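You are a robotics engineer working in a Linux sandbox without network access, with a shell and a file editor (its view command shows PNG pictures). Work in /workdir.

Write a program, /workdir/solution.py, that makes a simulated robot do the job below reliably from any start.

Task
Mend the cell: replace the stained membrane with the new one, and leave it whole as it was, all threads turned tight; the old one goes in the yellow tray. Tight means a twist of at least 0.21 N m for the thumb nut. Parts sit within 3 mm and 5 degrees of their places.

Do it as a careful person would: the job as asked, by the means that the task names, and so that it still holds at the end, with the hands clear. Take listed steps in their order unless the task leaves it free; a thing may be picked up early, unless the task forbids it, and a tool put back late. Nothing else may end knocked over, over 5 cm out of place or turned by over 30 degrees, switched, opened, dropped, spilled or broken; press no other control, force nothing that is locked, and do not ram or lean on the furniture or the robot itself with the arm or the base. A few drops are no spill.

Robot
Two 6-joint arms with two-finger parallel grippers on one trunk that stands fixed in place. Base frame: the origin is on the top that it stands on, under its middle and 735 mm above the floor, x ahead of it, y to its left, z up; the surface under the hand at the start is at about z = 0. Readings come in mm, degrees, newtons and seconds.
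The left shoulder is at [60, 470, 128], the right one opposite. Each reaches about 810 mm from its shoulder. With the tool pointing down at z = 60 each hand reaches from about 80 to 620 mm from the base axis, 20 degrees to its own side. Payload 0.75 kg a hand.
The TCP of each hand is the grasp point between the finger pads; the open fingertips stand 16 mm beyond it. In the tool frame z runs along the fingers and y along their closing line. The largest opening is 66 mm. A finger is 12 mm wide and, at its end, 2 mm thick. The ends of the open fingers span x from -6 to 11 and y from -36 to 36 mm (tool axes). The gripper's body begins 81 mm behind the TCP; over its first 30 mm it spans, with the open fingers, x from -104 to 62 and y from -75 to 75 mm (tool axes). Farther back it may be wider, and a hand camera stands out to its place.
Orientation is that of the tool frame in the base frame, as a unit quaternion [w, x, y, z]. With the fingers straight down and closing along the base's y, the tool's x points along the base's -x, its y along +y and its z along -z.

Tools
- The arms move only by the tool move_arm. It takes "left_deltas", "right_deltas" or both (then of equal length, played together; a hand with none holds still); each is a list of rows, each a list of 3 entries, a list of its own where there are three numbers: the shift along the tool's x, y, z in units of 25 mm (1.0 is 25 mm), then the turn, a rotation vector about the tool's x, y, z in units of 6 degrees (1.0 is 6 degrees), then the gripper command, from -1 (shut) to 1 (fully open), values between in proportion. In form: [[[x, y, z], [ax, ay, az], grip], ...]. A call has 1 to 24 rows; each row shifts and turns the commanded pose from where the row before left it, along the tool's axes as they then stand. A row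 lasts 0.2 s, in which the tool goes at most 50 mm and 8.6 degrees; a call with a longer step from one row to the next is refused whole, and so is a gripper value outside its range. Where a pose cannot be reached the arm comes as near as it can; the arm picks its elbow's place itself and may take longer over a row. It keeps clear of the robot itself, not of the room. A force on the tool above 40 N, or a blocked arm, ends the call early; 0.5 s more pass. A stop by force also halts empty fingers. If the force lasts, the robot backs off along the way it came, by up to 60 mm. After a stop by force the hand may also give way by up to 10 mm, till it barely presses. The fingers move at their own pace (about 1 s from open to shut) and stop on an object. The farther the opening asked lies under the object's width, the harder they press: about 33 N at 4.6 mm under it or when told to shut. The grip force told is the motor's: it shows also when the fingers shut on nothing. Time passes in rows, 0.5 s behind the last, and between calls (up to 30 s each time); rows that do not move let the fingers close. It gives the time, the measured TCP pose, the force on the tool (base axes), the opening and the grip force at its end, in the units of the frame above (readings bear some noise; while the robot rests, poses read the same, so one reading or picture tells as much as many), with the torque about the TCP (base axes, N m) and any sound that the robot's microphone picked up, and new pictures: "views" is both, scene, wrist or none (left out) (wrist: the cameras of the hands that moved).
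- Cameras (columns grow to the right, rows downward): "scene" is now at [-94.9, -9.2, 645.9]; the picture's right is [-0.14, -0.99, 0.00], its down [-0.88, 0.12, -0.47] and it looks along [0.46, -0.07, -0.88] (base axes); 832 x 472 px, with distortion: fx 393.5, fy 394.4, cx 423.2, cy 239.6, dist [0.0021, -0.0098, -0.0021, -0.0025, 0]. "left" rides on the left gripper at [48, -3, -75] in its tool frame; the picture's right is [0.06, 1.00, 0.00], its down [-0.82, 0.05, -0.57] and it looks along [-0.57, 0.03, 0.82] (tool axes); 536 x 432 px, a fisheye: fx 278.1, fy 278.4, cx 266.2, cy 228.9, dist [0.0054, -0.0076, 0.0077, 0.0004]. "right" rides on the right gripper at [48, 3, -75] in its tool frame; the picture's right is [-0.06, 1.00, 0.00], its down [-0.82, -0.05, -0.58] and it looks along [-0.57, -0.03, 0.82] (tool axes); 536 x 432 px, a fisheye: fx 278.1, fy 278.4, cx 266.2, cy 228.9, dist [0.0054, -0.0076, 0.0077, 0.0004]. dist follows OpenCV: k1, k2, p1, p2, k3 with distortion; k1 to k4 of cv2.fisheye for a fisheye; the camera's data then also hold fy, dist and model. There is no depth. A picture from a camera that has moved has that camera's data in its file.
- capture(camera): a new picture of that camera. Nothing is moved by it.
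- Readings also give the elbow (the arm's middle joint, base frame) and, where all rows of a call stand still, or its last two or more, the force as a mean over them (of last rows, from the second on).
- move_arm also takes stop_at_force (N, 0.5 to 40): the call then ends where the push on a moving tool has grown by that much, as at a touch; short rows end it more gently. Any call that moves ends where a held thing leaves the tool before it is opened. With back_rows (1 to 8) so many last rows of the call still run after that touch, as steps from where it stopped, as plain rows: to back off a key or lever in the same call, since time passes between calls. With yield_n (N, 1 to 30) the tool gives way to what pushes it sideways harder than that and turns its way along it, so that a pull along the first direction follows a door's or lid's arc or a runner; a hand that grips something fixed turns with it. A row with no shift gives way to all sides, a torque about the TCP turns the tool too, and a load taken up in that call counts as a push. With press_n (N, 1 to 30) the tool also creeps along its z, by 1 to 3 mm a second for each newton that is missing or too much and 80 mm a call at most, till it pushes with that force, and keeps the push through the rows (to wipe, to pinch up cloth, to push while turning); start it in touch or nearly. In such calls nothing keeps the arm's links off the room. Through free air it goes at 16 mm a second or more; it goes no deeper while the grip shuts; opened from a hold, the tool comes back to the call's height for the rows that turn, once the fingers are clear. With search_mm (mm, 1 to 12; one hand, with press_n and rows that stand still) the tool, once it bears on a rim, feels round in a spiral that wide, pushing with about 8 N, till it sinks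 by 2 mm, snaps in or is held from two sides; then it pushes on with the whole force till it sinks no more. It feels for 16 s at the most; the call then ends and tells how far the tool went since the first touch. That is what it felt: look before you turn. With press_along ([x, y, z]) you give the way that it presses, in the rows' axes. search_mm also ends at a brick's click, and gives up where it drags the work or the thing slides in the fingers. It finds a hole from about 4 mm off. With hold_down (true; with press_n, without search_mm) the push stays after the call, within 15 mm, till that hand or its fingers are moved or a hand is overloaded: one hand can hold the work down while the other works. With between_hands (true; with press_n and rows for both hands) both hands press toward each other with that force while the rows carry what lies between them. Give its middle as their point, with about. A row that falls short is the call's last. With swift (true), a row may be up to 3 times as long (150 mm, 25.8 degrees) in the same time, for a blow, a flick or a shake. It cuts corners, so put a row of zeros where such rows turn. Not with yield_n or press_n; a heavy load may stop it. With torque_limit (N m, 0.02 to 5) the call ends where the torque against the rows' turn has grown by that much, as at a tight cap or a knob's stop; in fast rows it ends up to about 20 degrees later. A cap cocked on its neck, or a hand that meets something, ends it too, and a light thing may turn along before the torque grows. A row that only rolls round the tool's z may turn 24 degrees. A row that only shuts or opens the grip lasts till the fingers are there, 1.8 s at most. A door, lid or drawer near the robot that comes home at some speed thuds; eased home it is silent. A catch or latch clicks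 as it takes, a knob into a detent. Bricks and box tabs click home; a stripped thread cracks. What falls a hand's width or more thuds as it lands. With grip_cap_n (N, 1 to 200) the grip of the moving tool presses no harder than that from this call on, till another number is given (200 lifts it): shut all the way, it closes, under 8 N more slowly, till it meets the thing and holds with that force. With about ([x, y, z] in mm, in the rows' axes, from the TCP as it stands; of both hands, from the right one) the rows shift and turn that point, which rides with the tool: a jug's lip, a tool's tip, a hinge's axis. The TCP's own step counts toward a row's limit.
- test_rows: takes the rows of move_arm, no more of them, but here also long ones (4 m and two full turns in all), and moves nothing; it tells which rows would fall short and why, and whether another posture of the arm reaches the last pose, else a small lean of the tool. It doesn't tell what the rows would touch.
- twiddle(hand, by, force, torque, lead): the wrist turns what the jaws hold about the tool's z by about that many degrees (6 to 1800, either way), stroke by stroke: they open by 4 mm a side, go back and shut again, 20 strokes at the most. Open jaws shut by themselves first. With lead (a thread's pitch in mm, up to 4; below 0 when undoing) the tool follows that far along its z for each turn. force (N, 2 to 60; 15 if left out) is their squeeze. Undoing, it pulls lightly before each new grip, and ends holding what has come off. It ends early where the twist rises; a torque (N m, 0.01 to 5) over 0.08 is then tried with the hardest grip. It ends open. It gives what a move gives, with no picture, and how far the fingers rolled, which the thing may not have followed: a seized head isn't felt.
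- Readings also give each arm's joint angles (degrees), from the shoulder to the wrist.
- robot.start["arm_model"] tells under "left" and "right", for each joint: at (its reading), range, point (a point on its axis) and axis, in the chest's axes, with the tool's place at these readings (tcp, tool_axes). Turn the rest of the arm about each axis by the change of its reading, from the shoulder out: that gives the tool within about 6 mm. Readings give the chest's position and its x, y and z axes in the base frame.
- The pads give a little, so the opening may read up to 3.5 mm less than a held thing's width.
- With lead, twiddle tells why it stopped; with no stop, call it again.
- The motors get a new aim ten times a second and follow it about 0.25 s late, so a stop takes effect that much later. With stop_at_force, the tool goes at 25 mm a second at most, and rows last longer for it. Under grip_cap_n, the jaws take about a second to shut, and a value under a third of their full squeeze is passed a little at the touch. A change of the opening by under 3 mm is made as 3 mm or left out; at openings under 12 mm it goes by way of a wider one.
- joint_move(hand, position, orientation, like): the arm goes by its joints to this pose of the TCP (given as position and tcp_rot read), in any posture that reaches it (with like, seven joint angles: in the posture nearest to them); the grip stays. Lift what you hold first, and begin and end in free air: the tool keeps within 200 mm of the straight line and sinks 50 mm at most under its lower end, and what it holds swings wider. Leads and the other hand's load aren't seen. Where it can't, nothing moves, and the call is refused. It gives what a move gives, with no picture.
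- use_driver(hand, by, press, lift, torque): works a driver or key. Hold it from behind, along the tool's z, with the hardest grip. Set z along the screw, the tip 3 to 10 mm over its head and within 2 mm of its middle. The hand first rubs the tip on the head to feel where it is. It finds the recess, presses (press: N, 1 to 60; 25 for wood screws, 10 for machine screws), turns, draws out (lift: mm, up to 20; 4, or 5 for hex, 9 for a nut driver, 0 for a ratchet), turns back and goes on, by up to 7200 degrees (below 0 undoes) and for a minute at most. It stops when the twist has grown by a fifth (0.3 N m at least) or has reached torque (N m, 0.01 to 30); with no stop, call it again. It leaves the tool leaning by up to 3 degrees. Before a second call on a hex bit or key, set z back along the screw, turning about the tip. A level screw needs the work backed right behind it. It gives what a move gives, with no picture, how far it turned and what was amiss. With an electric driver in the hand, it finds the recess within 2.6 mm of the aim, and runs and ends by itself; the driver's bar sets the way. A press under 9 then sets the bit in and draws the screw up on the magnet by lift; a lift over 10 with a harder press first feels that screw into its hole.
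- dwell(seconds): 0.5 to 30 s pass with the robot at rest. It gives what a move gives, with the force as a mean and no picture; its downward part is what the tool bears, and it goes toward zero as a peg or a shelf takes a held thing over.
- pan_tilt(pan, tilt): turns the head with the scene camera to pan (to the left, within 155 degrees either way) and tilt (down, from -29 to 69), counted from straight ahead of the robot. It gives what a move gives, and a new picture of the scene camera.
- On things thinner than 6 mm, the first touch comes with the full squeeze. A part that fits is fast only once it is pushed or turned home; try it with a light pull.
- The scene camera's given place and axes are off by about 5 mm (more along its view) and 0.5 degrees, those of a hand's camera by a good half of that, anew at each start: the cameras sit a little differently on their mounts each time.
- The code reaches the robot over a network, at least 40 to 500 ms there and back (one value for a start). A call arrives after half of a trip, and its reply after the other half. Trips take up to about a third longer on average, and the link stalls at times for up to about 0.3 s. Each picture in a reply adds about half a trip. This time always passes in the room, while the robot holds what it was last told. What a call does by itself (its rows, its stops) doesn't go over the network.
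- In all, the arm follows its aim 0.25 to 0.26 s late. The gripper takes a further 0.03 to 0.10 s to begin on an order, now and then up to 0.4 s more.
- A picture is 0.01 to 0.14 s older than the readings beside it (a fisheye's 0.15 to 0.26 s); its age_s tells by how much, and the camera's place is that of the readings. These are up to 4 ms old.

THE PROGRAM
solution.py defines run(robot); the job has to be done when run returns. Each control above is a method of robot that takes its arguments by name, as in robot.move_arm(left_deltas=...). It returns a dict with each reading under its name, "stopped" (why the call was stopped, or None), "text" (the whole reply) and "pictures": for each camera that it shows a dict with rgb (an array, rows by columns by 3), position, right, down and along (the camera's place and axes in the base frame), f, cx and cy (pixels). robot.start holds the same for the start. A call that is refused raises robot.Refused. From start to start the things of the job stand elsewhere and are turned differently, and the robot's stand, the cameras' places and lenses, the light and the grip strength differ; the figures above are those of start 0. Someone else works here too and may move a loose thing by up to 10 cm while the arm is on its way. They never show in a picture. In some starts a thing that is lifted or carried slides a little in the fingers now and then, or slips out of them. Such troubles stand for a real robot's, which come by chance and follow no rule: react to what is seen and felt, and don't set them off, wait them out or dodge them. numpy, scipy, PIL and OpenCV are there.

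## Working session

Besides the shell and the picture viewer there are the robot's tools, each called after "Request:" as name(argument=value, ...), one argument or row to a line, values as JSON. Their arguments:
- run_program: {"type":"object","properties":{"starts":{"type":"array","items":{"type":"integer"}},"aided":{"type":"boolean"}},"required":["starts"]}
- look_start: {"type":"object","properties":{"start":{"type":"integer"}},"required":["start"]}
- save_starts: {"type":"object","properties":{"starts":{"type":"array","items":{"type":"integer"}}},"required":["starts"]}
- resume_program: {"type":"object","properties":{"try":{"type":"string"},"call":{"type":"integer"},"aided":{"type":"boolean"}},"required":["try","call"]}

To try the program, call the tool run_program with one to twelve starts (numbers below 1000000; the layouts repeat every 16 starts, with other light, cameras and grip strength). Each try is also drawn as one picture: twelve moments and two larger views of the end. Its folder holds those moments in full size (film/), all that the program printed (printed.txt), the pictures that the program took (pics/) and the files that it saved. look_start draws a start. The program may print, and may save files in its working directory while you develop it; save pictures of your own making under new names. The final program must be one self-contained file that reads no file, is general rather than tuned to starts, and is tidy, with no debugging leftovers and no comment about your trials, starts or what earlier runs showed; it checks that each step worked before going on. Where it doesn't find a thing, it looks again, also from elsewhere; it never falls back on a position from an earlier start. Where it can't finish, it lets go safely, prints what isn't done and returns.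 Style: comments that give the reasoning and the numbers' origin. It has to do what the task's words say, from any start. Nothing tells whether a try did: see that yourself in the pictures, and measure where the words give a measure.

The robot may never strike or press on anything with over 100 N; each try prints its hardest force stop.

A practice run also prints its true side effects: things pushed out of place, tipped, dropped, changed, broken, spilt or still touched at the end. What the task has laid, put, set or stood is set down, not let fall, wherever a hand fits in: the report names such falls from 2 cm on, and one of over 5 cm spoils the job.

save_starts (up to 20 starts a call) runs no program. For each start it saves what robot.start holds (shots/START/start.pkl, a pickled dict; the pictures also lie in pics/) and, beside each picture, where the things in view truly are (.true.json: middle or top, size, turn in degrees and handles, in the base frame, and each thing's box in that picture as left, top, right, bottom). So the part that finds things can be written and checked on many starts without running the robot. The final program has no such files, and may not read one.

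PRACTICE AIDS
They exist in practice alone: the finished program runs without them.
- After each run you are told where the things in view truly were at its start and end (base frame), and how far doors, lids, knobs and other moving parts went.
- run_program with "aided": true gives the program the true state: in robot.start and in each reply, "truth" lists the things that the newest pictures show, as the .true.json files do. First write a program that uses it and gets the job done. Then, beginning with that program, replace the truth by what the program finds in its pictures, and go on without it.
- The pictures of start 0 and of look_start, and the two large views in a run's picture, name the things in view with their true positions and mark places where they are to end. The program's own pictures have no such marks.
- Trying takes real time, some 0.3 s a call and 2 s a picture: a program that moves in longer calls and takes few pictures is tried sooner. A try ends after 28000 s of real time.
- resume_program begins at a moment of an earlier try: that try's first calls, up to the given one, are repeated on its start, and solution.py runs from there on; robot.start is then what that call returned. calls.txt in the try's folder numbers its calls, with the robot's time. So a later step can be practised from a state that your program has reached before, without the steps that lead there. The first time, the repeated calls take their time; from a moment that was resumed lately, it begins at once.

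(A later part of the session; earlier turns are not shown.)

```bash
cd /workdir; wc -l src/*.py; cat runs/015_start0/log.txt | tail -120
```

```text
    9 src/00_head.py
   84 src/10_geom.py
  245 src/20_vision.py
  184 src/30_things.py
   79 src/35_table.py
  314 src/40_arm.py
  681 src/50_job.py
 1596 total
[174 381]   look thing OK q 0.74 n 61 chi 1 [0.1 0.3 0.4] [ 0.3 -0.  -0.2] [117.8 -88.    0.3]
[176 387]   measure cover block OK q 0.79 m 0.00 [-0.  0. -0.] [ 0. -0.  0.] at [117.8 -92.   41. ] true [120.0, -94.0] z40.0 yaw -90.0 tilt 0
[179 396]   settle True 2 err [-0.1 -1.  -0.9] [-0.4 -0.2  0. ] trim [-2.3  4.5  5.3] [ 1.1  0.9 -0.6]
[181 402]   lower 2 [-0.8 -0.1  1.4] [-0.1  0.4 -0.3] F [-0.1 -2.9 -1.5]
[183 404]   jaws 64 -> 64.2 0.0 at [117.7 -89.4  29.8] F [ 0.6  3.6 -2.9] Mz -0.06
[185 407]   look thing OK q 0.85 n 90 chi 1 [-1.3  1.1  0.3] [ 0.1 -0.2 -0.3] [118.8 -86.1   8.2]
[185 407] STEP 5 take off the feed spacer
[187 411]   look cell OK q 0.77 n 236 chi 2 [ 0.1 -0.1 -0.1] [-0.   0.1 -0. ] [309.1 -63.1  -0.1]
[189 414]   look cell OK q 0.78 n 207 chi 1 [ 0.  -0.1 -0.1] [-0.1 -0.  -0. ] [309.1 -63.2  -0.1]
[192 424]   settle True 2 err [ 0.6  0.5 -0. ] [ 0.4 -0.1 -0. ] trim [0.2 1.6 4. ] [ 0.8  0.2 -0.3]
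[193 425]   jaws 0 -> 50.8 33.1 at [308.7 -65.5  71. ] F [1.6 1.8 0.1] Mz -0.03
[195 429]   measure feed spacer OK q 0.85 m 0.00 [0.6 0.1 0.9] [-0.2 -0.4 -0. ] at [307.8 -63.5 117.2] true [309.0, -65.0] z116.0 yaw -90.0 tilt 0
[197 432]   measure feed spacer OK q 0.83 m 0.00 [0.1 0.  0.1] [-0.2 -0.1  0. ] at [209.6 -63.5 113.9] true [211.0, -66.0] z112.0 yaw -91.0 tilt 0
[197 432]   spot cover block 0.63 (0.14) [118.2 -86.    8.8] yaw 88.7 z 8 true [120.0, -87.0] z8.0 yaw -91.0 tilt 0
[197 432]   look thing OK q 0.77 n 94 chi 2 [0.  0.1 0.5] [ 0.3  0.1 -0.1] [118.2 -85.9   8.4]
[199 441]   measure feed spacer OK q 0.82 m 0.00 [-0.  -0.  -0.1] [-0.1  0.1 -0. ] at [118.7 -88.4  57.5] true [121.0, -90.0] z56.0 yaw -91.0 tilt 1
[202 450]   settle True 2 err [ 0.8  0.4 -0.3] [-0.   0.  -0.1] trim [-2.2  5.2  4.4] [ 1.2  0.8 -0.3]
[204 456]   lower 2 [-1.3 -0.5  1.1] [-0.   0.7  0.3] F [-1.3 -6.9 -0.4]
[206 459]   jaws 62 -> 61.8 0.1 at [117.2 -85.8  41.3] F [-0.9 -2.8 -2.4] Mz 0.01
[208 461]   look thing OK q 0.89 n 122 chi 3 [-1.5 -0.   0.5] [ 0.  -0.4 -0.1] [117.8 -83.3  24.4]
[208 461] STEP 6 take off the seal frame
[210 466]   look cell OK q 0.80 n 229 chi 2 [-0.1 -0.2 -0.1] [-0.   0.1 -0.1] [309.2 -63.4  -0. ]
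[212 468]   look cell OK q 0.81 n 209 chi 3 [-0.2 -0.1  0. ] [-0.1 -0.  -0.1] [309.1 -63.4   0. ]
[217 484]   settle True 4 err [1.2 0.8 0.5] [ 0.3 -0.2  0.1] trim [-0.5  2.5  4.5] [ 1.1  0.  -0.2]
[218 486]   jaws 0 -> 48.8 33.0 at [308.1 -66.7  64.8] F [ 0.  -1.1  0.3] Mz -0.01
[220 490]   measure seal frame OK q 0.77 m 0.00 [0.7 0.1 0.8] [-0.4 -0.2 -0. ] at [308.9 -61.9 116.5] true [310.0, -64.0] z115.0 yaw -90.0 tilt 0
[222 494]   measure seal frame OK q 0.75 m 0.00 [ 0.  -0.   0.1] [-0.3 -0.1  0. ] at [209.  -59.8 114.5] true [210.0, -62.0] z113.0 yaw -91.0 tilt 0
[222 494]   spot feed spacer 0.76 (0.00) [117.7 -83.2  24.8] yaw 89.1 z 24 true [120.0, -85.0] z24.0 yaw -91.0 tilt 0
[222 494]   look thing OK q 0.86 n 124 chi 1 [-0.1  0.2  0.5] [ 0.1  0.1 -0.2] [117.5 -83.2  24.4]
[224 503]   measure seal frame OK q 0.72 m 0.00 [-0.2  0.  -0.2] [ 0.2 -0.  -0.1] at [119.2 -86.1  64.2] true [121.0, -88.0] z63.0 yaw -91.0 tilt 1
[226 509]   settle True 1 err [-0.7  1.4 -1.2] [-0.4  0.6 -0.1] trim [-0.5  2.5  4.5] [ 1.1  0.  -0.2]
[228 515]   lower 2 [0.7 1.  1.2] [0.7 0.7 0.1] F [-0.9 -2.9  1.2]
[230 518]   jaws 60 -> 59.8 0.1 at [119.8 -87.   48.9] F [ 0.7  8.1 -0.6] Mz -0.06
[232 520]   look thing OK q 0.86 n 122 chi 3 [-0.3 -2.2 -0.2] [-0.  -0.4 -0.1] [116.5 -83.7  30.8]
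[232 520] STEP 7 lay the stained membrane in the tray
[234 524]   look cell OK q 0.76 n 228 chi 2 [-0.2  0.2  0. ] [ 0.1  0.1 -0.1] [308.9 -63.4   0. ]
[236 527]   look cell OK q 0.79 n 223 chi 8 [-0.3  0.5  0.3] [ 0.2 -0.  -0.1] [308.7 -63.6   0.3]
[239 537]   settle True 2 err [1.7 0.7 0.2] [ 0.4 -0.2 -0.1] trim [-1.4  1.2  3.8] [ 0.5  0.3 -0.3]
[240 539]   jaws 0 -> 46.8 33.1 at [307.8 -66.8  58.8] F [ 1.5  2.  -0.2] Mz -0.03
[242 543]   measure stained membrane OK q 0.86 m 0.00 [0.4 0.1 0.9] [-0.  -0.3 -0. ] at [308.8 -63.4 116.4] true [310.0, -65.0] z115.0 yaw -90.0 tilt 0
[244 548]   spot yellow tray 0.37 (0.21) [ 208.4 -298.6   -0.1] yaw 89.6 z 0 true [230.0, -300.0] z0.0 yaw -90.0 tilt 0
[246 551]   measure stained membrane OK q 0.85 m 0.00 [ 0.   0.1 -0.2] [-0.1  0.3  0. ] at [ 206.7 -302.5   37.9] true [210.0, -302.0] z36.0 yaw -90.0 tilt 1
[249 560]   settle True 2 err [ 0.6  1.1 -0.1] [ 0.2 -0.1  0. ] trim [-1.4  1.   0.8] [-0.1  0.2 -0.4]
[252 570]   lower 3 [-1.8  1.7  1.6] [ 0.5  0.4 -0. ] F [-5.8 -5.4 22.1]
[254 573]   jaws 58 -> 57.8 0.1 at [ 210.3 -300.1   22.1] F [ 1.2 -1.7  0.4] Mz 0.07
[256 575]   look thing OK q 0.89 n 128 chi 4 [ 1.2 -5.3  0.3] [-0.1 -0.   0. ] [ 205.7 -297.7    4.2]
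[256 575] STEP 8 put on the new membrane
[259 582]   mount True 0.99 [ 53.1  -1.8 -75.8]
[260 582]   spot new membrane 0.76 (0.02) [152.2 147.2  17.5] yaw 124.7 z 18 true [153.0, 152.0] z18.0 yaw -56.0 tilt 0
[260 582]   look thing OK q 0.90 n 88 chi 0 [ 0.1 -0.   0.2] [-0.4  0.8  0. ] [150.1 148.2  18. ]
[262 590]   look thing OK q 0.88 n 88 chi 0 [-0.5  0.1 -0. ] [0.1 0.3 0.1] [150.2 148.2  18. ]
[264 592]   look thing OK q 0.85 n 88 chi 0 [ 0.2  0.1 -0.2] [ 0.2  0.1 -0. ] [150.  148.3  17.9]
[268 604]   settle True 3 err [-0.4 -0.4  0.3] [ 0.   0.  -0.2] trim [-0.5 -0.2 -0.5] [0.1 0.3 0.2]
[269 606]   jaws 0 -> 46.8 33.1 at [148.2 151.2  34.9] F [-0.7 -1.6  0.9] Mz 0.09
[271 608]   measure new membrane OK q 0.77 m 0.00 [-0.2 -0.2 -0.4] [-0.3  0.4 -0. ] at [151.2 146.9  54.7] true [154.0, 150.0] z55.0 yaw -56.0 tilt 0
[272 608]   room between [208. -50.] 90
[274 615]   measure new membrane OK q 0.80 m 0.00 [0.2 0.1 0.2] [ 0.5 -0.1 -0. ] at [206.2 -48.1  30.5] true [210.0, -46.0] z30.0 yaw -92.0 tilt 1
[278 628]   settle False 3 err [-0.4  0.1  2.8] [-0.1 -0.1  0.2] trim [-1.  -1.4  6.6] [-0.9  0.   0. ]
[280 634]   lower 2 [-0.6 -0.6  0.9] [-0.2  0.3  0.3] F [-0.7  2.8 -2.7]
[282 636]   jaws 58 -> 57.8 0.1 at [208.4 -49.1  19.6] F [ 3.6 -8.7 -1. ] Mz 0.03
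[284 639]   look thing OK q 0.92 n 88 chi 1 [-0.5  0.4 -1.8] [ 0.2  0.4 -0. ] [208.4 -50.9  -0.1]
[287 649]   spot new membrane 0.75 (0.15) [211.2 -47.8   0.1] yaw 88.8 z 0 true [212.0, -49.0] z0.0 yaw -91.0 tilt 0
[287 649]   look thing OK q 0.90 n 88 chi 0 [ 0. -0.  0.] [ 0. -0. -0.] [211.2 -47.7   0. ]
[289 654]   look thing FAIL q 0.20 n 88 chi 28 [-10.4  -8.5   0.1] [ 0.  -0.  -0.5] 
[289 654] PRINT Trouble while trying to put on the new membrane: the new membrane has been moved.
[289 654] RECOVER after 
[290 656]   jaws 66 -> 65.8 0.0 at [209.6 -54.9  60.1] F [ 0.2 -0.4  2.3] Mz 0.09
[293 661]   spot new membrane 0.74 (0.14) [240.1 -58.6  -0.2] yaw 88.9 z 0 true [241.0, -60.0] z0.0 yaw -91.0 tilt 0
[293 661]   look thing OK q 0.91 n 110 chi 0 [ 0.  0. -0.] [-0.  -0.1 -0. ] [240.1 -58.6  -0. ]
[295 666]   look thing OK q 0.91 n 88 chi 0 [0.  0.6 0. ] [0. 0. 0.] [239.5 -58.5   0. ]
[297 669]   look thing OK q 0.90 n 88 chi 0 [-0.3  0.2  0.1] [ 0.   0.  -0.1] [239.3 -58.8   0.1]
[305 694]   settle False 7 err [ 7.1 -4.8 -5. ] [-0.3  0.1 -0.1] trim [  6.  -6. -14.] [-1.7  0.7 -1.9]
[305 694] PRINT Trouble while trying to put on the new membrane: the fingers do not get down beside the new membrane.
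[305 694] RECOVER after 
[306 696] TEXT right hand out of reach, approached as far as the arm can: row 1 (row 1: the arm can't take that pose from this posture; short by 0.0 mm and 3.0 degrees)
[306 696]   jaws 66 -> 65.5 0.0 at [229.5 -56.1  22.8] F [-1.9 -3.   0.6] Mz -0.01
[309 702]   spot new membrane 0.76 (0.00) [239.5 -56.2  -0.1] yaw 89.1 z 0 true [241.0, -57.0] z0.0 yaw -91.0 tilt 0
[309 702]   look thing OK q 0.90 n 88 chi 0 [-0. -0.  0.] [ 0.  -0.1 -0. ] [239.5 -56.2   0. ]
[311 707]   look thing OK q 0.91 n 88 chi 0 [-0.4  0.2 -0. ] [ 0.   0.1 -0. ] [239.3 -56.6  -0. ]
[312 710] STOPPED stopped in row 3 (right hand): the force on the tool passed its limit at 45 N (the readings are from after the stop); the commanded pose is now the measured one
[312 710] PRINT Trouble while trying to put on the new membrane: stopped in row 3 (right hand): the force on the tool passed its limit at 45 N (the readings are from after the stop); the commanded pose is now the measured one.
[312 710] RECOVER after 
[313 711]   jaws 66 -> 65.5 0.1 at [242.8 -69.7  45.1] F [0.5 1.1 0.2] Mz -0.06
[316 716]   spot new membrane 0.77 (0.17) [239.9 -56.4   0.1] yaw 89.1 z 0 true [241.0, -57.0] z0.0 yaw -91.0 tilt 0
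[316 716]   look thing OK q 0.92 n 88 chi 0 [0.  0.  0.1] [-0. -0. -0.] [239.9 -56.4   0.1]
[318 721]   look thing OK q 0.91 n 88 chi 0 [-0.1  0.3  0.1] [ 0. -0.  0.] [239.6 -56.5   0.1]
[319 723] STOPPED stopped in row 4 (right hand): the force on the tool passed its limit at 43 N (the readings are from after the stop); the commanded pose is now the measured one
[319 723] PRINT Trouble while trying to put on the new membrane: stopped in row 4 (right hand): the force on the tool passed its limit at 43 N (the readings are from after the stop); the commanded pose is now the measured one.
[319 723] RECOVER after 
[320 724]   jaws 66 -> 65.2 0.1 at [242.1 -65.6  45.4] F [-0.2  2.9  3.5] Mz -0.03
[323 730]   spot new membrane 0.79 (0.17) [239.7 -56.2   0.1] yaw 89.2 z 0 true [241.0, -57.0] z0.0 yaw -91.0 tilt 0
[323 730]   look thing OK q 0.93 n 88 chi 0 [-0.   0.   0.1] [ 0.  -0.1  0. ] [239.7 -56.2   0.1]
[325 734]   look thing OK q 0.91 n 88 chi 0 [-0.1  0.2 -0.1] [-0. -0.  0.] [239.5 -56.3  -0.1]
[326 736] STOPPED stopped in row 3 (right hand): the force on the tool passed its limit at 46 N (the readings are from after the stop); the commanded pose is now the measured one
[326 736] PRINT Trouble while trying to put on the new membrane: stopped in row 3 (right hand): the force on the tool passed its limit at 46 N (the readings are from after the stop); the commanded pose is now the measured one.
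[326 736] RECOVER after 
[327 738]   jaws 66 -> 65.5 0.1 at [244.4 -67.2  45.3] F [0.6 1.  0.1] Mz -0.03
[330 743]   spot new membrane 0.77 (0.17) [239.8 -56.2   0. ] yaw 89.2 z 0 true [241.0, -57.0] z0.0 yaw -91.0 tilt 0
[330 743]   look thing OK q 0.92 n 88 chi 0 [-0.  -0.   0.1] [ 0.  -0.1 -0. ] [239.8 -56.2   0.1]
[332 747]   look thing OK q 0.91 n 88 chi 0 [-0.2  0.4  0.2] [-0.  0. -0.] [239.4 -56.3   0.1]
[333 750] STOPPED stopped in row 4 (right hand): the force on the tool passed its limit at 44 N (the readings are from after the stop); the commanded pose is now the measured one
[333 750] PRINT Trouble while trying to put on the new membrane: stopped in row 4 (right hand): the force on the tool passed its limit at 44 N (the readings are from after the stop); the commanded pose is now the measured one.
[333 750] RECOVER after 
[334 751]   jaws 66 -> 65.5 0.0 at [244.3 -66.7  45.3] F [-1.9 -1.7  0.1] Mz -0.06
[337 756]   spot new membrane 0.79 (0.16) [239.7 -56.    0.1] yaw 89.1 z 0 true [241.0, -57.0] z0.0 yaw -91.0 tilt 0
[337 756]   look thing OK q 0.93 n 88 chi 0 [-0.   0.   0.1] [-0. -0. -0.] [239.7 -56.    0.1]
[339 760]   look thing OK q 0.91 n 88 chi 0 [-0.4  0.5  0.2] [ 0. -0. -0.] [239.2 -56.4   0.2]
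[340 762] STOPPED stopped in row 3 (right hand): the force on the tool passed its limit at 46 N (the readings are from after the stop); the commanded pose is now the measured one
[340 762] PRINT Trouble while trying to put on the new membrane: stopped in row 3 (right hand): the force on the tool passed its limit at 46 N (the readings are from after the stop); the commanded pose is now the measured one.
[340 762] RECOVER after 
[341 764]   jaws 66 -> 65.5 0.1 at [242.7 -66.5  45. ] F [0.8 2.8 2.9] Mz -0.07
[344 768]   spot new membrane 0.77 (0.17) [239.6 -56.4  -0.1] yaw 89.1 z 0 true [241.0, -57.0] z0.0 yaw -91.0 tilt 0
[344 768]   look thing OK q 0.91 n 88 chi 0 [ 0.  0. -0.] [-0. -0.  0.] [239.6 -56.4  -0. ]
[346 773]   look thing OK q 0.91 n 88 chi 0 [ 0.2  0.2 -0.2] [-0.  -0.  -0.1] [239.4 -56.2  -0.2]
[348 775]   look thing OK q 0.91 n 88 chi 1 [-0.3 -0.  -0.4] [0.  0.1 0.1] [239.4 -56.5  -0.3]
[349 778] STOPPED stopped in row 2 (right hand): the force on the tool passed its limit at 51 N (the readings are from after the stop); the commanded pose is now the measured one
[349 778] PRINT Trouble while trying to put on the new membrane: stopped in row 2 (right hand): the force on the tool passed its limit at 51 N (the readings are from after the stop); the commanded pose is now the measured one.
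[350 779]   jaws 66 -> 65.2 0.2 at [243.6 -66.2  45.1] F [0.3 2.8 2.5] Mz -0.06
[352 783]   jaws 66 -> 65.5 0.0 at [249.  -70.2 115.5] F [ 0.   0.1 -4.4] Mz 0.08
[354 788] PRINT Not done: put on the new membrane; put on the seal frame; put on the feed spacer; put on the cover block; put on the clamp plate; screw on the first thumb nut; screw on the second thumb nut; tighten the first thumb nut; tighten the second thumb nut; see that the stained membrane is still in the tray; take the hands away.
```

```bash
cd /workdir; cat src/50_job.py
```

```text
# ---------------------------------------------------------------- the job

CLEAR = 114         # fingertips and what they hold travel at this height, over the nuts (102)
PITCH = 1.25        # of the studs' M8 thread
ROLL = 165          # the wrist rolls 175 degrees either way
TIGHT = 0.21        # N m, as the task asks
TWIST = 0.32        # aimed at, as the reading is rough; the fingers slip on the knurl from about 0.4
TRAY_FLOOR = 4
REST_TOP = 18
SCENE_DOUBT = spread(2, 1, 0.5, 2)  # of a pose from the sweep


class Job:
    def __init__(self, robot):
        self.robot, self.cal = robot, Calibration()
        self.arms = [Arm(robot, side, self.cal) for side in ('left', 'right')]
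        self.old = plate('stained membrane', 48, 6, (0.93, 0.83, 0.63), (88, 40))
        self.new = plate('new membrane', 48, 6, (1.05, 1.05, 1.05))
        self.covers = [plate('seal frame', 50, 6, (1.0, 0.39, 0.31), (76, 32)),
                       plate('feed spacer', 52, 7, (0.27, 0.48, 0.94), (76, 32)),
                       plate('cover block', 54, 16, (0.95, 0.92, 0.8)),
                       plate('clamp plate', 56, 8, (0.85, 0.86, 0.87))]
        self.nuts = [nut('first thumb nut', STUD_U), nut('second thumb nut', -STUD_U)]
        self.tray = tray()
        self.stack = [self.old] + self.covers   # the plates on the cell, from the bottom up
        self.screwed = list(self.nuts)          # the nuts on their studs
        self.rest = None                        # where the new membrane's rest is
        self.table = Table()
        self.places = {}                        # spots kept free: name -> (thing, pose)
        self.scene_fix = np.eye(4)
        self.at_work, self.knows_cell = None, []
        self.astray = None                      # the thing that is not where it was last seen

    def steps(self):
        """Each can be begun again after trouble."""
        steps = [('find the cell, the tray and the new membrane', self.survey)]
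        steps += [('take off the ' + n.name, partial(self.nut_off, n)) for n in self.nuts]
        pile = self.covers[::-1]
        steps += [('take off the ' + p.name, partial(self.plate_off, p, below)) for p, below in zip(pile, [None] + pile)]
        steps += [('lay the stained membrane in the tray', self.scrap)]
        steps += [('put on the ' + p.name, partial(self.plate_on, p)) for p in [self.new] + self.covers]
        steps += [('screw on the ' + n.name, partial(self.nut_on, n)) for n in self.nuts]
        steps += [('tighten the ' + n.name, partial(self.tighten, n)) for n in self.nuts]
        steps += [('see that the stained membrane is still in the tray', self.scrap)]
        return steps + [('take the hands away', self.clear)]

    # ---- getting about

    def nearest(self, T):
        return min(self.arms, key=lambda arm: arm.distance(T))

    def arm_for(self, source, goal):
        """The arm to take up a thing that is to go to the goal: the one nearer to that, if it reaches."""
        arm = self.nearest(goal)
        return arm if arm.distance(source) < REACH else self.nearest(source)

    def above(self, arm, T):
        """The tool pose T, raised so far that the hand clears everything on the table."""
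        under = TIP if arm.held is None else max(TIP, app(arm.hold, arm.held.corners())[:, 2].max())
        return shift(z=max(0, CLEAR + under - T[2, 3])) @ T

    def travel(self, arm, T, rest=3):
        """To the tool pose T, over everything on the table."""
        if self.at_work not in (None, arm):
            self.park(self.at_work)
        self.at_work = arm
        if abs(arm.roll_at()) > 140:  # from here the short way round may cross the wrist's stop
            arm.go(self.above(arm, arm.where()))
            arm.roll_to(0)
        stations = [T]
        if np.linalg.norm(T[:2, 3] - arm.where()[:2, 3]) > 25:
            a, b = self.above(arm, arm.where()), self.above(arm, T)
            way = b[:2, 3] - a[:2, 3]
            closest = a[:2, 3] + np.clip(-a[:2, 3] @ way / (way @ way), 0, 1) * way
            stations = [a, b, T]
            if np.linalg.norm(closest) < 110:  # round the camera's mast
                stations.insert(1, pose(b[:3, :3], (130, closest[1], b[2, 3])))
        arm.go(*stations, rest=rest)

    def park(self, arm):
        """To its own side, where it hides nothing from the scene camera."""
        self.at_work = arm
        self.travel(arm, flat(200, arm.sign * 330, 270, arm.sign * 110) @ DOWN, rest=0)
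        self.at_work = None

    def clear(self):
        if self.at_work:
            self.park(self.at_work)

    # ---- looking

    def scene(self):
        return View(self.robot.capture(camera='scene')['pictures']['scene'])

    def seek(self, thing, heights, least):
        """Looks for a thing all over the table, ahead and then to both sides."""
        for pan in (0, 25, -25):
            view = View(self.robot.pan_tilt(pan=pan, tilt=69)['pictures']['scene'])
            score, T, z = self.best(thing, spot(view, self.scene_fix @ view.T, thing, heights, (200, 0), 420, SCENE_DOUBT))
            if score > least:
                break
        if pan:
            self.robot.pan_tilt(pan=0, tilt=69)
        if score <= least:
            raise Trouble('the %s is not to be seen' % thing.name)
        thing.T = levelled(T, z)

    def best(self, thing, found):
        """The first of these finds that is not another thing of much the same colour."""
        alike = [t for t in self.lying() + self.screwed
                 if t is not thing and t.T is not None and thing.likeness(t.tone) > 0.1]
        for score, T, z in found:
            top = app(T, [0, 0, thing.height])
            if not any((np.abs(app(t.T, [0, 0, t.height]) - top) < [15, 15, 8]).all() for t in alike):
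                return score, T, z
        return 0, None, 0

    def survey(self):
        for arm in self.arms:
            self.park(arm)
        self.scene_fix, cell = np.eye(4), whole_cell(self.stack)
        self.seek(cell, [0], 0.38)
        self.seek(self.tray, [0], 0.3)
        self.seek(self.new, [REST_TOP], 0.25)
        self.rest = levelled(self.new.T, 0)
        view = self.scene()
        if not self.knows_cell:
            self.cal.x[-3:] = cell.T[0, 3], cell.T[1, 3], yaw_of(cell.T)
        links = self.links()
        for arm in self.arms:
            if any(arm is self.nearest(self.stud(n)) for n in self.nuts):
                self.learn_cell(arm)
        # The scene camera is off by up to 15 mm, but much alike for all things.
        self.scene_fix = shift(*(self.cal.cell() - cell.T)[:3, 3])
        self.tray.T, self.new.T, self.rest = (self.scene_fix @ T for T in (self.tray.T, self.new.T, self.rest))
        for n in self.nuts:
            n.T = self.stud(n) @ shift(z=self.height())
        self.table.update(view, self.scene_fix @ view.T, self.low_things() + self.high_things(), links)
        self.plan_places()

    def stud(self, nut):
        return self.cal.cell() @ shift(nut.u)

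    def height(self):
        return SEAT + sum(p.height for p in self.stack)

    def look_at_cell(self, arm, view, doubt=np.zeros(6)):
        return arm.look(view, cell_shape(self.stack, [n.u for n in self.screwed]), self.cal.cell, doubt)

    def learn_cell(self, arm):
        """Looks at the cell from several sides, which tells its place and this arm's errors."""
        arm.set_jaws(66)
        good = 0
        for u, v, z, yaw in 2 * ((40, 0, 185, 0), (70, 0, 135, 0), (40, 40, 135, 30), (40, -30, 150, -30), (15, 0, 135, 0)):
            self.travel(arm, arm.facing(self.cal.cell()) @ flat(u, arm.sign * v, z, arm.sign * yaw) @ DOWN)
            arm.mounted = arm.mounted or arm.find_mount()
            good += self.look_at_cell(arm, arm.picture()) is not None
            if good >= 5 and arm.mounted:
                self.knows_cell.append(arm)
                return
        raise Trouble('the %s hand does not make out the cell' % arm.side)

    def lying(self):
        away = self.stack + self.screwed + [arm.held for arm in self.arms] + [self.astray]
        return [t for t in [self.tray, self.old, self.new] + self.covers + self.nuts if t not in away]

    def low_things(self):
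        """The corners of what the gripper's body passes over; it stays 98 mm above the table."""
        cell = self.cal.cell()
        fixed = [(self.rest, 110, 70, REST_TOP), (cell, 160, 69, 29), (cell, 206, 24, 6), (cell, LENGTH, 56, 85),
                 (np.eye(4), 100, 100, 20)]  # the last is the foot of the camera's mast
        return [app(t.T, t.corners()) for t in self.lying()] + [app(T, block(a, b, 0, top)) for T, a, b, top in fixed]

    def high_things(self):
        """The studs with their nuts, and the mast."""
        return [app(self.cal.cell(), block(LENGTH, 2 * NUT_R, 0, 102)), block(60, 60, 0, 102)]

    def links(self):
        return [P for arm in self.arms for P in arm.links()]

    def free_spot(self, thing, arms, near):
        kept = [app(T, P) for other, T in self.places.values() for P in Table.needs(other, 14)]
        return self.table.room(thing, arms, near, self.low_things(), self.high_things(), kept)

    def plan_places(self):
        """Keeps spots free: one that both arms reach, one for the pile and one for each nut."""
        cell, self.places = self.cal.cell(), {}
        wanted = [('between', self.new, self.arms, cell)]
        if all(self.arm_for(a, b).distance(b) < REACH for a, b in ((cell, self.tray.T), (self.new.T, cell))):
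            wanted = []
        wanted += [('pile', self.covers[-1], [self.nearest(cell)], cell)]
        wanted += [(n.name, n, [self.nearest(self.stud(n))], self.stud(n)) for n in self.nuts]
        for name, thing, arms, near in wanted:
            T = self.free_spot(thing, arms, near)
            if T is not None:
                self.places[name] = thing, T

    def room(self, name, thing, arms):
        """The spot kept under this name if it is still free, else the nearest that is."""
        view = self.scene()
        self.table.update(view, self.scene_fix @ view.T, self.low_things() + self.high_things(), self.links())
        T = self.free_spot(thing, arms, self.places.pop(name, (thing, self.cal.cell()))[1])
        if T is None:
            raise Trouble('there is no room for the ' + thing.name)
        return T

    def lay(self, thing, T):
        """Takes in that a thing is at T; flat on the table or on a known thing, if it is that near."""
        cell = self.cal.cell()
        tops = [(self.tray.T, TRAY_FLOOR), (self.rest, REST_TOP), (cell, self.height()), (cell, STUD_TOP)]
        tops += [(t.T, t.T[2, 3] + t.height) for t in self.lying() if t not in (thing, self.tray) and t.flat]
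        heights = [z for S, z in tops if (np.abs((inv(S) @ T)[:2, 3]) < [85, 45]).all()]
        if thing is self.tray or TRAY_FLOOR not in heights:
            heights.append(0)
        z = min(heights, key=lambda z: abs(z - T[2, 3]))
        thing.flat = abs(z - T[2, 3]) < 5 and tilt_of(T) < (12 if thing.round else 4)
        if thing.round:  # it stays turned as suits the hand
            T = T @ turn('z', yaw_of(thing.T) - yaw_of(T))
        thing.T = levelled(T, z) if thing.flat else T

    def find(self, arm, thing, view):
        """Finds a thing that should lie flat about under the hand camera, or on the table near by."""
        found = spot(view, arm.eye(), thing, {thing.T[2, 3], 0}, thing.T[:2, 3], 130, spread(3, 3, 2, 3))
        score, T, z = self.best(thing, found)
        if score < 0.25:
            return False
        if thing.round:
            T = T @ turn('z', yaw_of(thing.T) - yaw_of(T))
        T = arm.look(view, thing.shape, levelled(T, z), spread(10, 0.3, 0.3, 5), near=T)
        if T is not None:
            thing.T = levelled(T, z)
        return T is not None

    def look_again(self, arm, thing, view):
        """Whether the thing still lies where it did; takes its place more exactly."""
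        T = arm.look(view, thing.shape, thing.T, spread(2.5, 0.3, 0.3, 2) if thing.flat else spread(3, 3, 4, 3))
        if T is None or thing.match(view, inv(arm.eye()) @ T) < 0.3:
            return False
        if thing.flat:
            thing.T = levelled(T, thing.T[2, 3])
        else:
            self.lay(thing, T)
        return True

    def seen_at(self, arm, thing, T, doubt):
        """The thing's pose if it is to be seen at about T, else None."""
        view = arm.picture()
        seen = arm.look(view, thing.shape, T, doubt)
        return seen if seen is not None and thing.match(view, inv(arm.eye()) @ seen) > 0.3 else None

    def measure(self, arm):
        """Takes the pose of the held thing in the fingers. Returns the picture with the thing masked out."""
        view, thing = arm.picture(), arm.held
        for scale in (1, 4):
            # The jaws fix it across them, so it can only shift along x and z and turn about y.
            doubt = np.r_[1.5 * scale, 0.7, 1.2 * scale, np.radians([1, 1.5 * scale, 0.7])]
            found = fit(view, thing.shape, inv(arm.camera()) @ arm.hold, np.diag(doubt ** 2))
            if found.quality > 0.4 and thing.match(view, found.C) > 0.3:
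                arm.hold = arm.camera() @ found.C
                view.blind |= thing.hides(view, found.C)
                return view
        raise Trouble('the %s is not to be seen in the fingers' % thing.name)

    # ---- taking and putting

    @staticmethod
    def grip_pose(arm, thing, T):
        if thing.round:
            return arm.facing(T) @ shift(z=NUT_HEAD + TIP) @ DOWN
        # The tips stay above whatever the plate lies on, also on the low side of one that leans.
        return arm.facing(T) @ shift(GRIP_U, 0, max(1.5, thing.height - 10, 7 * abs(T[2, 1])) + TIP) @ DOWN

    def shut_on(self, arm, thing):
        """Grips the thing from just above it."""
        G = self.grip_pose(arm, thing, thing.T)
        arm.go(G @ shift(z=-3), step=8)
        arm.settle(G, across=2.0, along=0.7, tries=7)
        if np.abs(arm.error(G)[:3]).max() > (2.5 if thing.flat else 5):
            raise Trouble('the fingers do not get down beside the ' + thing.name)
        arm.jaws(0)
        if not arm.grips(thing):
            raise Trouble('the fingers have missed the ' + thing.name)
        arm.held, arm.hold = thing, inv(G) @ arm.facing(thing.T)
        arm.hold[[0, 2], 3] = (inv(arm.where()) @ thing.T)[[0, 2], 3]

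    def hover(self, arm, thing):
        """Finds the thing with the hand's camera, from above where it was."""
        G = shift(z=70) @ self.grip_pose(arm, thing, thing.T)
        if arm.held:  # from the side, or the load would hide it
            G = min((G @ shift(-25, v) for v in (-90, 90)), key=lambda T: abs(T[0, 3] - 230))
        self.travel(arm, self.above(arm, G))
        arm.mounted = arm.mounted or arm.find_mount()
        find = self.find if thing.flat else self.look_again
        if not find(arm, thing, self.measure(arm) if arm.held else arm.picture()):
            self.astray = thing
            raise Trouble('the %s is not where it was' % thing.name)
< truncated lines 297-342 >
...):
            arm.shake_to(arm.placing(shift(z=-beyond) @ T))
            if arm.held_pose()[2, 3] < T[2, 3] + 0.5 + 0.4 * beyond:
                return
        raise Trouble('the %s does not come to rest at its place' % arm.held.name)

    def release(self, arm, T):
        thing = arm.held
        thing.T, thing.flat = levelled(arm.held_pose(), T[2, 3]), True
        # The arm's push is taken back first, or the fingers would sink as they open.
        arm.play(arm.between(arm.command, arm.aim(arm.where()), 10))
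        arm.jaws(thing.width + 10)
        arm.held = None

    def put(self, arm, T):
        """Sets the held thing down at T."""
        thing, T = arm.held, arm.facing(T)
        self.travel(arm, arm.placing(shift(z=35) @ T))
        self.measure(arm)
        arm.go(arm.placing(shift(z=9) @ T), step=8)
        arm.settle(arm.placing(shift(z=6) @ T), across=2, along=2, tries=3)
        self.lower(arm, T)
        self.release(arm, T)
        arm.go(shift(z=40) @ arm.where(), step=10, rest=3)
        if not self.look_again(arm, thing, arm.picture()):
            raise Trouble('the %s does not lie as it was put' % thing.name)

    # ---- the plates

    def plate_off(self, thing, below):
        """The plates are piled up, so that they come to hand in the order in which they go back."""
        arm = self.fetch(thing)
        if below and arm.distance(below.T) < REACH + 20:
            self.hover(arm, below)
            self.put(arm, below.T @ shift(z=below.height))
        else:
            self.put(arm, self.room('pile', thing, [arm]))

    def glance_at_tray(self):
        """Finds the tray with the scene camera, which sees in under the hand."""
        view = self.scene()
        camera = self.scene_fix @ view.T
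        score, T, _ = spot(view, camera, self.tray, [0], self.tray.T[:2, 3], 130, SCENE_DOUBT)[0]
        if score > 0.25:
            self.tray.T = levelled(T, 0)
        return score > 0.25

    def in_tray(self):
        """Whether the stained membrane is seen to lie in the tray."""
        arm = self.nearest(self.tray.T)
        if self.old not in self.lying() or np.linalg.norm(gap(self.tray.T, self.old.T)[:2]) > 60:
            return False
        self.hover(arm, self.tray)
        self.old.T = self.tray.T @ shift(z=TRAY_FLOOR)
        self.hover(arm, self.old)
        return (np.abs(app(inv(self.tray.T) @ self.old.T, self.old.corners())) < [97, 57, 14]).all()

    def scrap(self):
        if self.in_tray():
            return
        arm = self.fetch(self.old, self.tray.T)
        for aside in (0, 90):
            self.travel(arm, shift(x=aside / 2, y=arm.sign * aside) @ arm.placing(arm.facing(self.tray.T) @ shift(z=CLEAR)))
            if self.glance_at_tray():
                return self.put(arm, self.tray.T @ shift(z=TRAY_FLOOR))
        self.astray = self.tray
        raise Trouble('the yellow tray is not where it was')

    def plate_on(self, thing):
        if thing in self.stack:
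            return
        arm = self.fetch(thing, self.cal.cell())
        self.slide_home(arm, self.onto_studs(arm))

    def sight_studs(self, arm):
        """Measures the held thing and, past it or through its hole, the cell. Returns the cell's pose."""
        # The load bends the arm a little further than the filter knows.
        seen = self.look_at_cell(arm, self.measure(arm), spread(0.6, 0.3, 0, 0))
        return self.cal.cell() if seen is None else levelled(seen, 0)

    def shake_down(self, arm, place, z, tries):
        """Shakes the held thing down its studs to the height z, never pushing far beyond where it is.

        Where it sticks, it is tried ever farther aside. Returns the place at which it sank, or None.
        """
        stuck = 0
        while arm.held_pose()[2, 3] > z + 2:
            if stuck == tries:
                return None
            before = arm.held_pose()[2, 3]
            # Steps of the golden angle fill a disc evenly, here about 1.5 mm apart.
            aside = place @ shift(*app(turn('z', 137.5 * stuck), [0.85 * np.sqrt(max(0, stuck - 1)), 0, 0]))
            T = arm.placing(aside @ shift(z=max(z, before - 7)))
            arm.shake_to(T, 1.4 + 0.4 * min(stuck, 3))
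            arm.correct(arm.error(T) * [0.5, 0.5, 0, 0.5, 0.5, 0.5])
            place, stuck = (aside, 0) if arm.held_pose()[2, 3] < before - 1.5 else (place, stuck + 1)
        return place

    def onto_studs(self, arm):
        cell = arm.facing(self.cal.cell())
        self.travel(arm, arm.placing(cell @ shift(z=CLEAR)))
        self.measure(arm)
        for tries in (4, 8, 14):
            arm.settle(arm.placing(cell @ shift(z=STUD_TOP + 7)), across=1.5, along=2, tries=3)
            cell = arm.facing(self.sight_studs(arm))
            arm.settle(arm.placing(cell @ shift(z=STUD_TOP + 4)), across=0.8, along=2, tries=4)
            place = self.shake_down(arm, cell, STUD_TOP - 7, tries)
            if place is not None:
                return place
            arm.go(arm.placing(cell @ shift(z=STUD_TOP + 9)), step=6, rest=2)
            self.measure(arm)
        raise Trouble('the %s does not go onto the studs' % arm.held.name)

    def slide_home(self, arm, cell):
        thing, T = arm.held, cell @ shift(z=self.height())
        # A plate that rubs on a stud catches on the ledge where the thread ends.
        if self.shake_down(arm, cell, max(T[2, 3], LEDGE - 7), 8) is None:
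            raise Trouble('the %s sticks on the studs' % thing.name)
        if arm.held_pose()[2, 3] > T[2, 3] + 6:
            arm.go(arm.placing(shift(z=4) @ T), step=4)
        self.lower(arm, T)
        self.release(arm, T)
        arm.go(cell @ shift(GRIP_U, 0, CLEAR + TIP) @ DOWN, step=10, rest=3)
        if self.seen_at(arm, thing, T, spread(0.8, 0.4, 0.3, 0.6)) is None:
            self.astray = thing
            raise Trouble('the %s does not lie on the cell as it should' % thing.name)
        self.stack.append(thing)

    # ---- the nuts

    def onto_nut(self, arm, thing):
        """Brings the open fingers round the nut on its stud. Returns how high the nut's foot is."""
        arm.set_jaws(42)
        T = self.stud(thing) @ shift(z=self.height() + 3)
        self.travel(arm, shift(z=26) @ self.grip_pose(arm, thing, T))
        T = self.seen_at(arm, thing, T, spread(0.5, 3, 0, 0))
        if T is None:
            self.astray = thing
            raise Trouble('the %s is not to be seen on its stud' % thing.name)
        thing.T = levelled(T, max(T[2, 3], self.height()))
        G = self.grip_pose(arm, thing, shift(z=0.5) @ thing.T)
        arm.go(shift(z=4) @ G, step=8)
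        arm.settle(G, across=1.0, along=1.5)
        return thing.T[2, 3]

    def unscrew(self, arm, thing):
        self.onto_nut(arm, thing)
        home = arm.roll_at()
        for stroke in range(12):  # it takes some six turns
            arm.roll_to(ROLL)
            arm.jaws(0)
            if not arm.grips(thing):
                raise Trouble('the fingers have missed the ' + thing.name)
            low = arm.where()[2, 3]
            # Told to rise by 16 mm, the soft arm pulls with some 10 N; only a free nut lets it.
            arm.rise(16)
            arm.roll(-2 * ROLL)
            if arm.where()[2, 3] > low + 6:
                break
            arm.rise(-16 + PITCH * 2 * ROLL / 360)
            arm.jaws(40)
        else:
            raise Trouble('the %s does not come off' % thing.name)
        self.screwed.remove(thing)
        arm.held, arm.hold = thing, inv(shift(z=NUT_HEAD + TIP - 0.5) @ DOWN)
        arm.rise(12)
        arm.roll_to(home)

    def nut_off(self, thing):
        arm = self.fetch(thing)
        self.put(arm, self.room(thing.name, thing, [arm]))

    def grip_anew(self, arm, thing):
        """Takes the fingers back round the nut for the next clockwise stroke."""
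        arm.jaws(40)
        arm.roll_to(-ROLL)
        arm.jaws(0)
        if not arm.grips(thing):
            raise Trouble('the fingers have missed the ' + thing.name)

    def start_thread(self, arm):
        """Sets the held nut on its stud and gives it a turn. Tells whether the thread has taken."""
        thing = arm.held
        # From here the stud shows just beside the nut.
        self.travel(arm, arm.placing(arm.facing(self.stud(thing)) @ shift(-22, 0, CLEAR)))
        stud = arm.facing(self.sight_studs(arm) @ shift(thing.u))
        arm.go(arm.placing(stud @ shift(z=STUD_TOP + 10)))
        arm.settle(arm.placing(stud @ shift(z=STUD_TOP + 4)), across=0.7, along=2, tries=5)
        stud = self.shake_down(arm, stud, STUD_TOP - 4, 10)  # it sinks by 3 mm before the thread begins
        if stud is None:
            arm.rise(20)
            return False
        arm.shake_to(arm.placing(stud @ shift(z=STUD_TOP - 5)))
        arm.roll_to(ROLL, step=14, rise=-1, torque_limit=0.1)
        self.grip_anew(arm, thing)
        arm.roll(2 * ROLL, step=14, rise=-2 * PITCH, torque_limit=0.1)
        if arm.rise(20) > 5:
            return False
        arm.rise(-19)
        return True

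    def run_down(self, arm, thing, free=0):
        """Turns the nut until it meets the clamp plate; for so many strokes it is known to run free."""
        for stroke in range(9):
            self.grip_anew(arm, thing)
            # The stop comes a moment late, and fingers that slip on the knurl for long roll off it.
            step = 14 if stroke < free else 7
            if arm.roll(2 * ROLL, step=step, rise=-PITCH * 2 * ROLL / 360, torque_limit=0.06):
                arm.jaws(40)
                arm.go(self.above(arm, arm.where()), step=10)
                return
        raise Trouble('the %s does not come down' % thing.name)

    def nut_on(self, thing):
        if thing in self.screwed:
            arm = self.nearest(self.stud(thing))
            self.onto_nut(arm, thing)
            return self.run_down(arm, thing)
        arm = self.fetch(thing, self.stud(thing))
        if not any(self.start_thread(arm) for _ in range(3)):
            raise Trouble('the %s does not take on its stud' % thing.name)
        self.screwed.append(thing)
        arm.held, thing.T = None, self.stud(thing) @ shift(z=self.height())
        self.run_down(arm, thing, free=4)  # it takes some six turns in all

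    def tighten(self, thing):
        arm = self.nearest(self.stud(thing))
        if thing not in self.screwed:
            self.nut_on(thing)
        if self.onto_nut(arm, thing) > self.height() + 3:
            self.unscrew(arm, thing)
            raise Trouble('the %s stuck on its way down' % thing.name)
        # The wrist's own friction shows in the torque, so that is felt first, with the fingers open.
        arm.roll(-30)
        friction = []
        for _ in range(4):
            arm.roll(3, rest=2)
            friction.append(arm.moment[2])
        arm.jaws(0)
        twists = [0, 0]
        while len(twists) < 25 and min(twists[-2:]) < TWIST:  # it grows by 0.02 N m a degree
            arm.roll(2, rest=2)
            twists.append(arm.moment[2] - np.mean(friction))
        if np.mean(twists[-3:]) < 1.2 * TIGHT:
            self.run_down(arm, thing)
            raise Trouble('the %s took a twist of only %.2f N m' % (thing.name, max(twists)))
        arm.jaws(40)
        arm.go(self.above(arm, arm.where()), step=10)

    # ---- after trouble

    def raise_hand(self):
        """Brings the hand up. What has slipped out of it, or does not come along, is then astray."""
        arm = self.at_work
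        if arm is None:
            return
        if arm.held:
            arm.jaws(0)
            here, thing = arm.where(), arm.held
            thing.T = arm.held_pose()
            if arm.grips(thing):
                arm.go(self.above(arm, here), step=8, rest=2)
                if arm.error(self.above(arm, here))[2] < 10:
                    return
                arm.go(here, step=8)
            self.astray, arm.held = thing, None
        if arm.opening > 3:
            arm.jaws(min(66, arm.opening + 12))
        arm.go(self.above(arm, arm.where()), step=8, rest=2)

    def scan(self, thing):
        """Looks with a hand's camera, from several sides, for a thing that may have fallen in any way."""
        arm = self.nearest(thing.T)
        if arm.held:
            return False
        arm.set_jaws(66)
        for u, v in ((20, 0), (50, 60), (50, -60)):
            self.travel(arm, arm.facing(levelled(thing.T, 0)) @ shift(u, v, 160) @ DOWN)
            arm.mounted = arm.mounted or arm.find_mount()
            view = arm.picture()
            heights = [0] if thing is self.tray else [0, 20, 40, 65, 90]
            score, T, _ = self.best(thing, spot(view, arm.eye(), thing, heights, thing.T[:2, 3], 130, spread(5, 9, 10, 5)))
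            if score > 0.35:
                self.lay(thing, T)
                return True
        return False

    def trace(self, thing):
        """Finds a thing that has slipped or been moved, and takes in whether it is on the cell."""
        if thing in self.screwed:
            self.screwed.remove(thing)
        if not self.scan(thing):
            self.clear()
            self.seek(thing, [0] if thing is self.tray else [0, 20, 40], 0.15)
            if not self.scan(thing) and not any(arm.held for arm in self.arms):
                raise Trouble('the %s is not to be found' % thing.name)
        x, y, z = app(inv(self.cal.cell()), thing.T[:3, 3])
        if thing.round and np.hypot(x - thing.u, y) < 4 and self.height() - 5 < z < STUD_TOP + 3:
            self.screwed.append(thing)
        elif not thing.round and np.hypot(x, y) < 4 and thing.flat and abs(z - self.height()) < 1:
            self.stack.append(thing)

    def recover(self):
        self.raise_hand()
        if self.astray:
            self.trace(self.astray)
            self.astray = None

    def set_down(self):
        """Puts what the hand still holds on a free spot."""
        arm = self.at_work
        T = self.free_spot(arm.held, [arm], levelled(arm.held_pose(), 0)) if arm and arm.held else None
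        if T is not None:
            self.travel(arm, arm.placing(shift(z=20) @ arm.facing(T)))
            arm.go(arm.placing(arm.facing(T)), step=4, rest=3)
            self.release(arm, T)

    def give_up(self):
        for action in (self.raise_hand, self.set_down, self.raise_hand, self.clear):
            with suppress(Trouble, self.robot.Refused):
                action()


def run(robot):
    job = Job(robot)
    steps = job.steps()
    for k, (what, step) in enumerate(steps):
        for attempt in range(8):
            try:
                if attempt:
                    job.recover()
                step()
                break
            except (Trouble, robot.Refused) as trouble:
                print('Trouble while trying to %s: %s.' % (what, trouble))
        else:
            job.give_up()
            print('Not done: %s.' % '; '.join(what for what, _ in steps[k:]))
            return
    print('The cell is mended.')
```

```bash
cd /workdir; sed -n 255,310p src/50_job.py
```

```text
            # The jaws fix it across them, so it can only shift along x and z and turn about y.
            doubt = np.r_[1.5 * scale, 0.7, 1.2 * scale, np.radians([1, 1.5 * scale, 0.7])]
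            found = fit(view, thing.shape, inv(arm.camera()) @ arm.hold, np.diag(doubt ** 2))
            if found.quality > 0.4 and thing.match(view, found.C) > 0.3:
                arm.hold = arm.camera() @ found.C
                view.blind |= thing.hides(view, found.C)
                return view
        raise Trouble('the %s is not to be seen in the fingers' % thing.name)

    # ---- taking and putting

    @staticmethod
    def grip_pose(arm, thing, T):
        if thing.round:
            return arm.facing(T) @ shift(z=NUT_HEAD + TIP) @ DOWN
        # The tips stay above whatever the plate lies on, also on the low side of one that leans.
        return arm.facing(T) @ shift(GRIP_U, 0, max(1.5, thing.height - 10, 7 * abs(T[2, 1])) + TIP) @ DOWN

    def shut_on(self, arm, thing):
        """Grips the thing from just above it."""
        G = self.grip_pose(arm, thing, thing.T)
        arm.go(G @ shift(z=-3), step=8)
        arm.settle(G, across=2.0, along=0.7, tries=7)
        if np.abs(arm.error(G)[:3]).max() > (2.5 if thing.flat else 5):
            raise Trouble('the fingers do not get down beside the ' + thing.name)
        arm.jaws(0)
        if not arm.grips(thing):
            raise Trouble('the fingers have missed the ' + thing.name)
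        arm.held, arm.hold = thing, inv(G) @ arm.facing(thing.T)
        arm.hold[[0, 2], 3] = (inv(arm.where()) @ thing.T)[[0, 2], 3]

    def hover(self, arm, thing):
        """Finds the thing with the hand's camera, from above where it was."""
        G = shift(z=70) @ self.grip_pose(arm, thing, thing.T)
        if arm.held:  # from the side, or the load would hide it
            G = min((G @ shift(-25, v) for v in (-90, 90)), key=lambda T: abs(T[0, 3] - 230))
        self.travel(arm, self.above(arm, G))
        arm.mounted = arm.mounted or arm.find_mount()
        find = self.find if thing.flat else self.look_again
        if not find(arm, thing, self.measure(arm) if arm.held else arm.picture()):
            self.astray = thing
            raise Trouble('the %s is not where it was' % thing.name)

    def take_from_table(self, arm, thing):
        arm.set_jaws(thing.width + 14)
        self.hover(arm, thing)
        for above in (50, 20):
            self.travel(arm, self.grip_pose(arm, thing, thing.T) @ shift(z=-above))
            if not self.look_again(arm, thing, arm.picture()):
                raise Trouble('the %s has been moved' % thing.name)
        self.shut_on(arm, thing)
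        arm.go(shift(z=35) @ arm.where(), step=10, rest=2)

    def take_from_cell(self, arm, thing):
        arm.set_jaws(thing.width + 14)
        for u, z in ((60, 135), (GRIP_U + 10, 125)):
```

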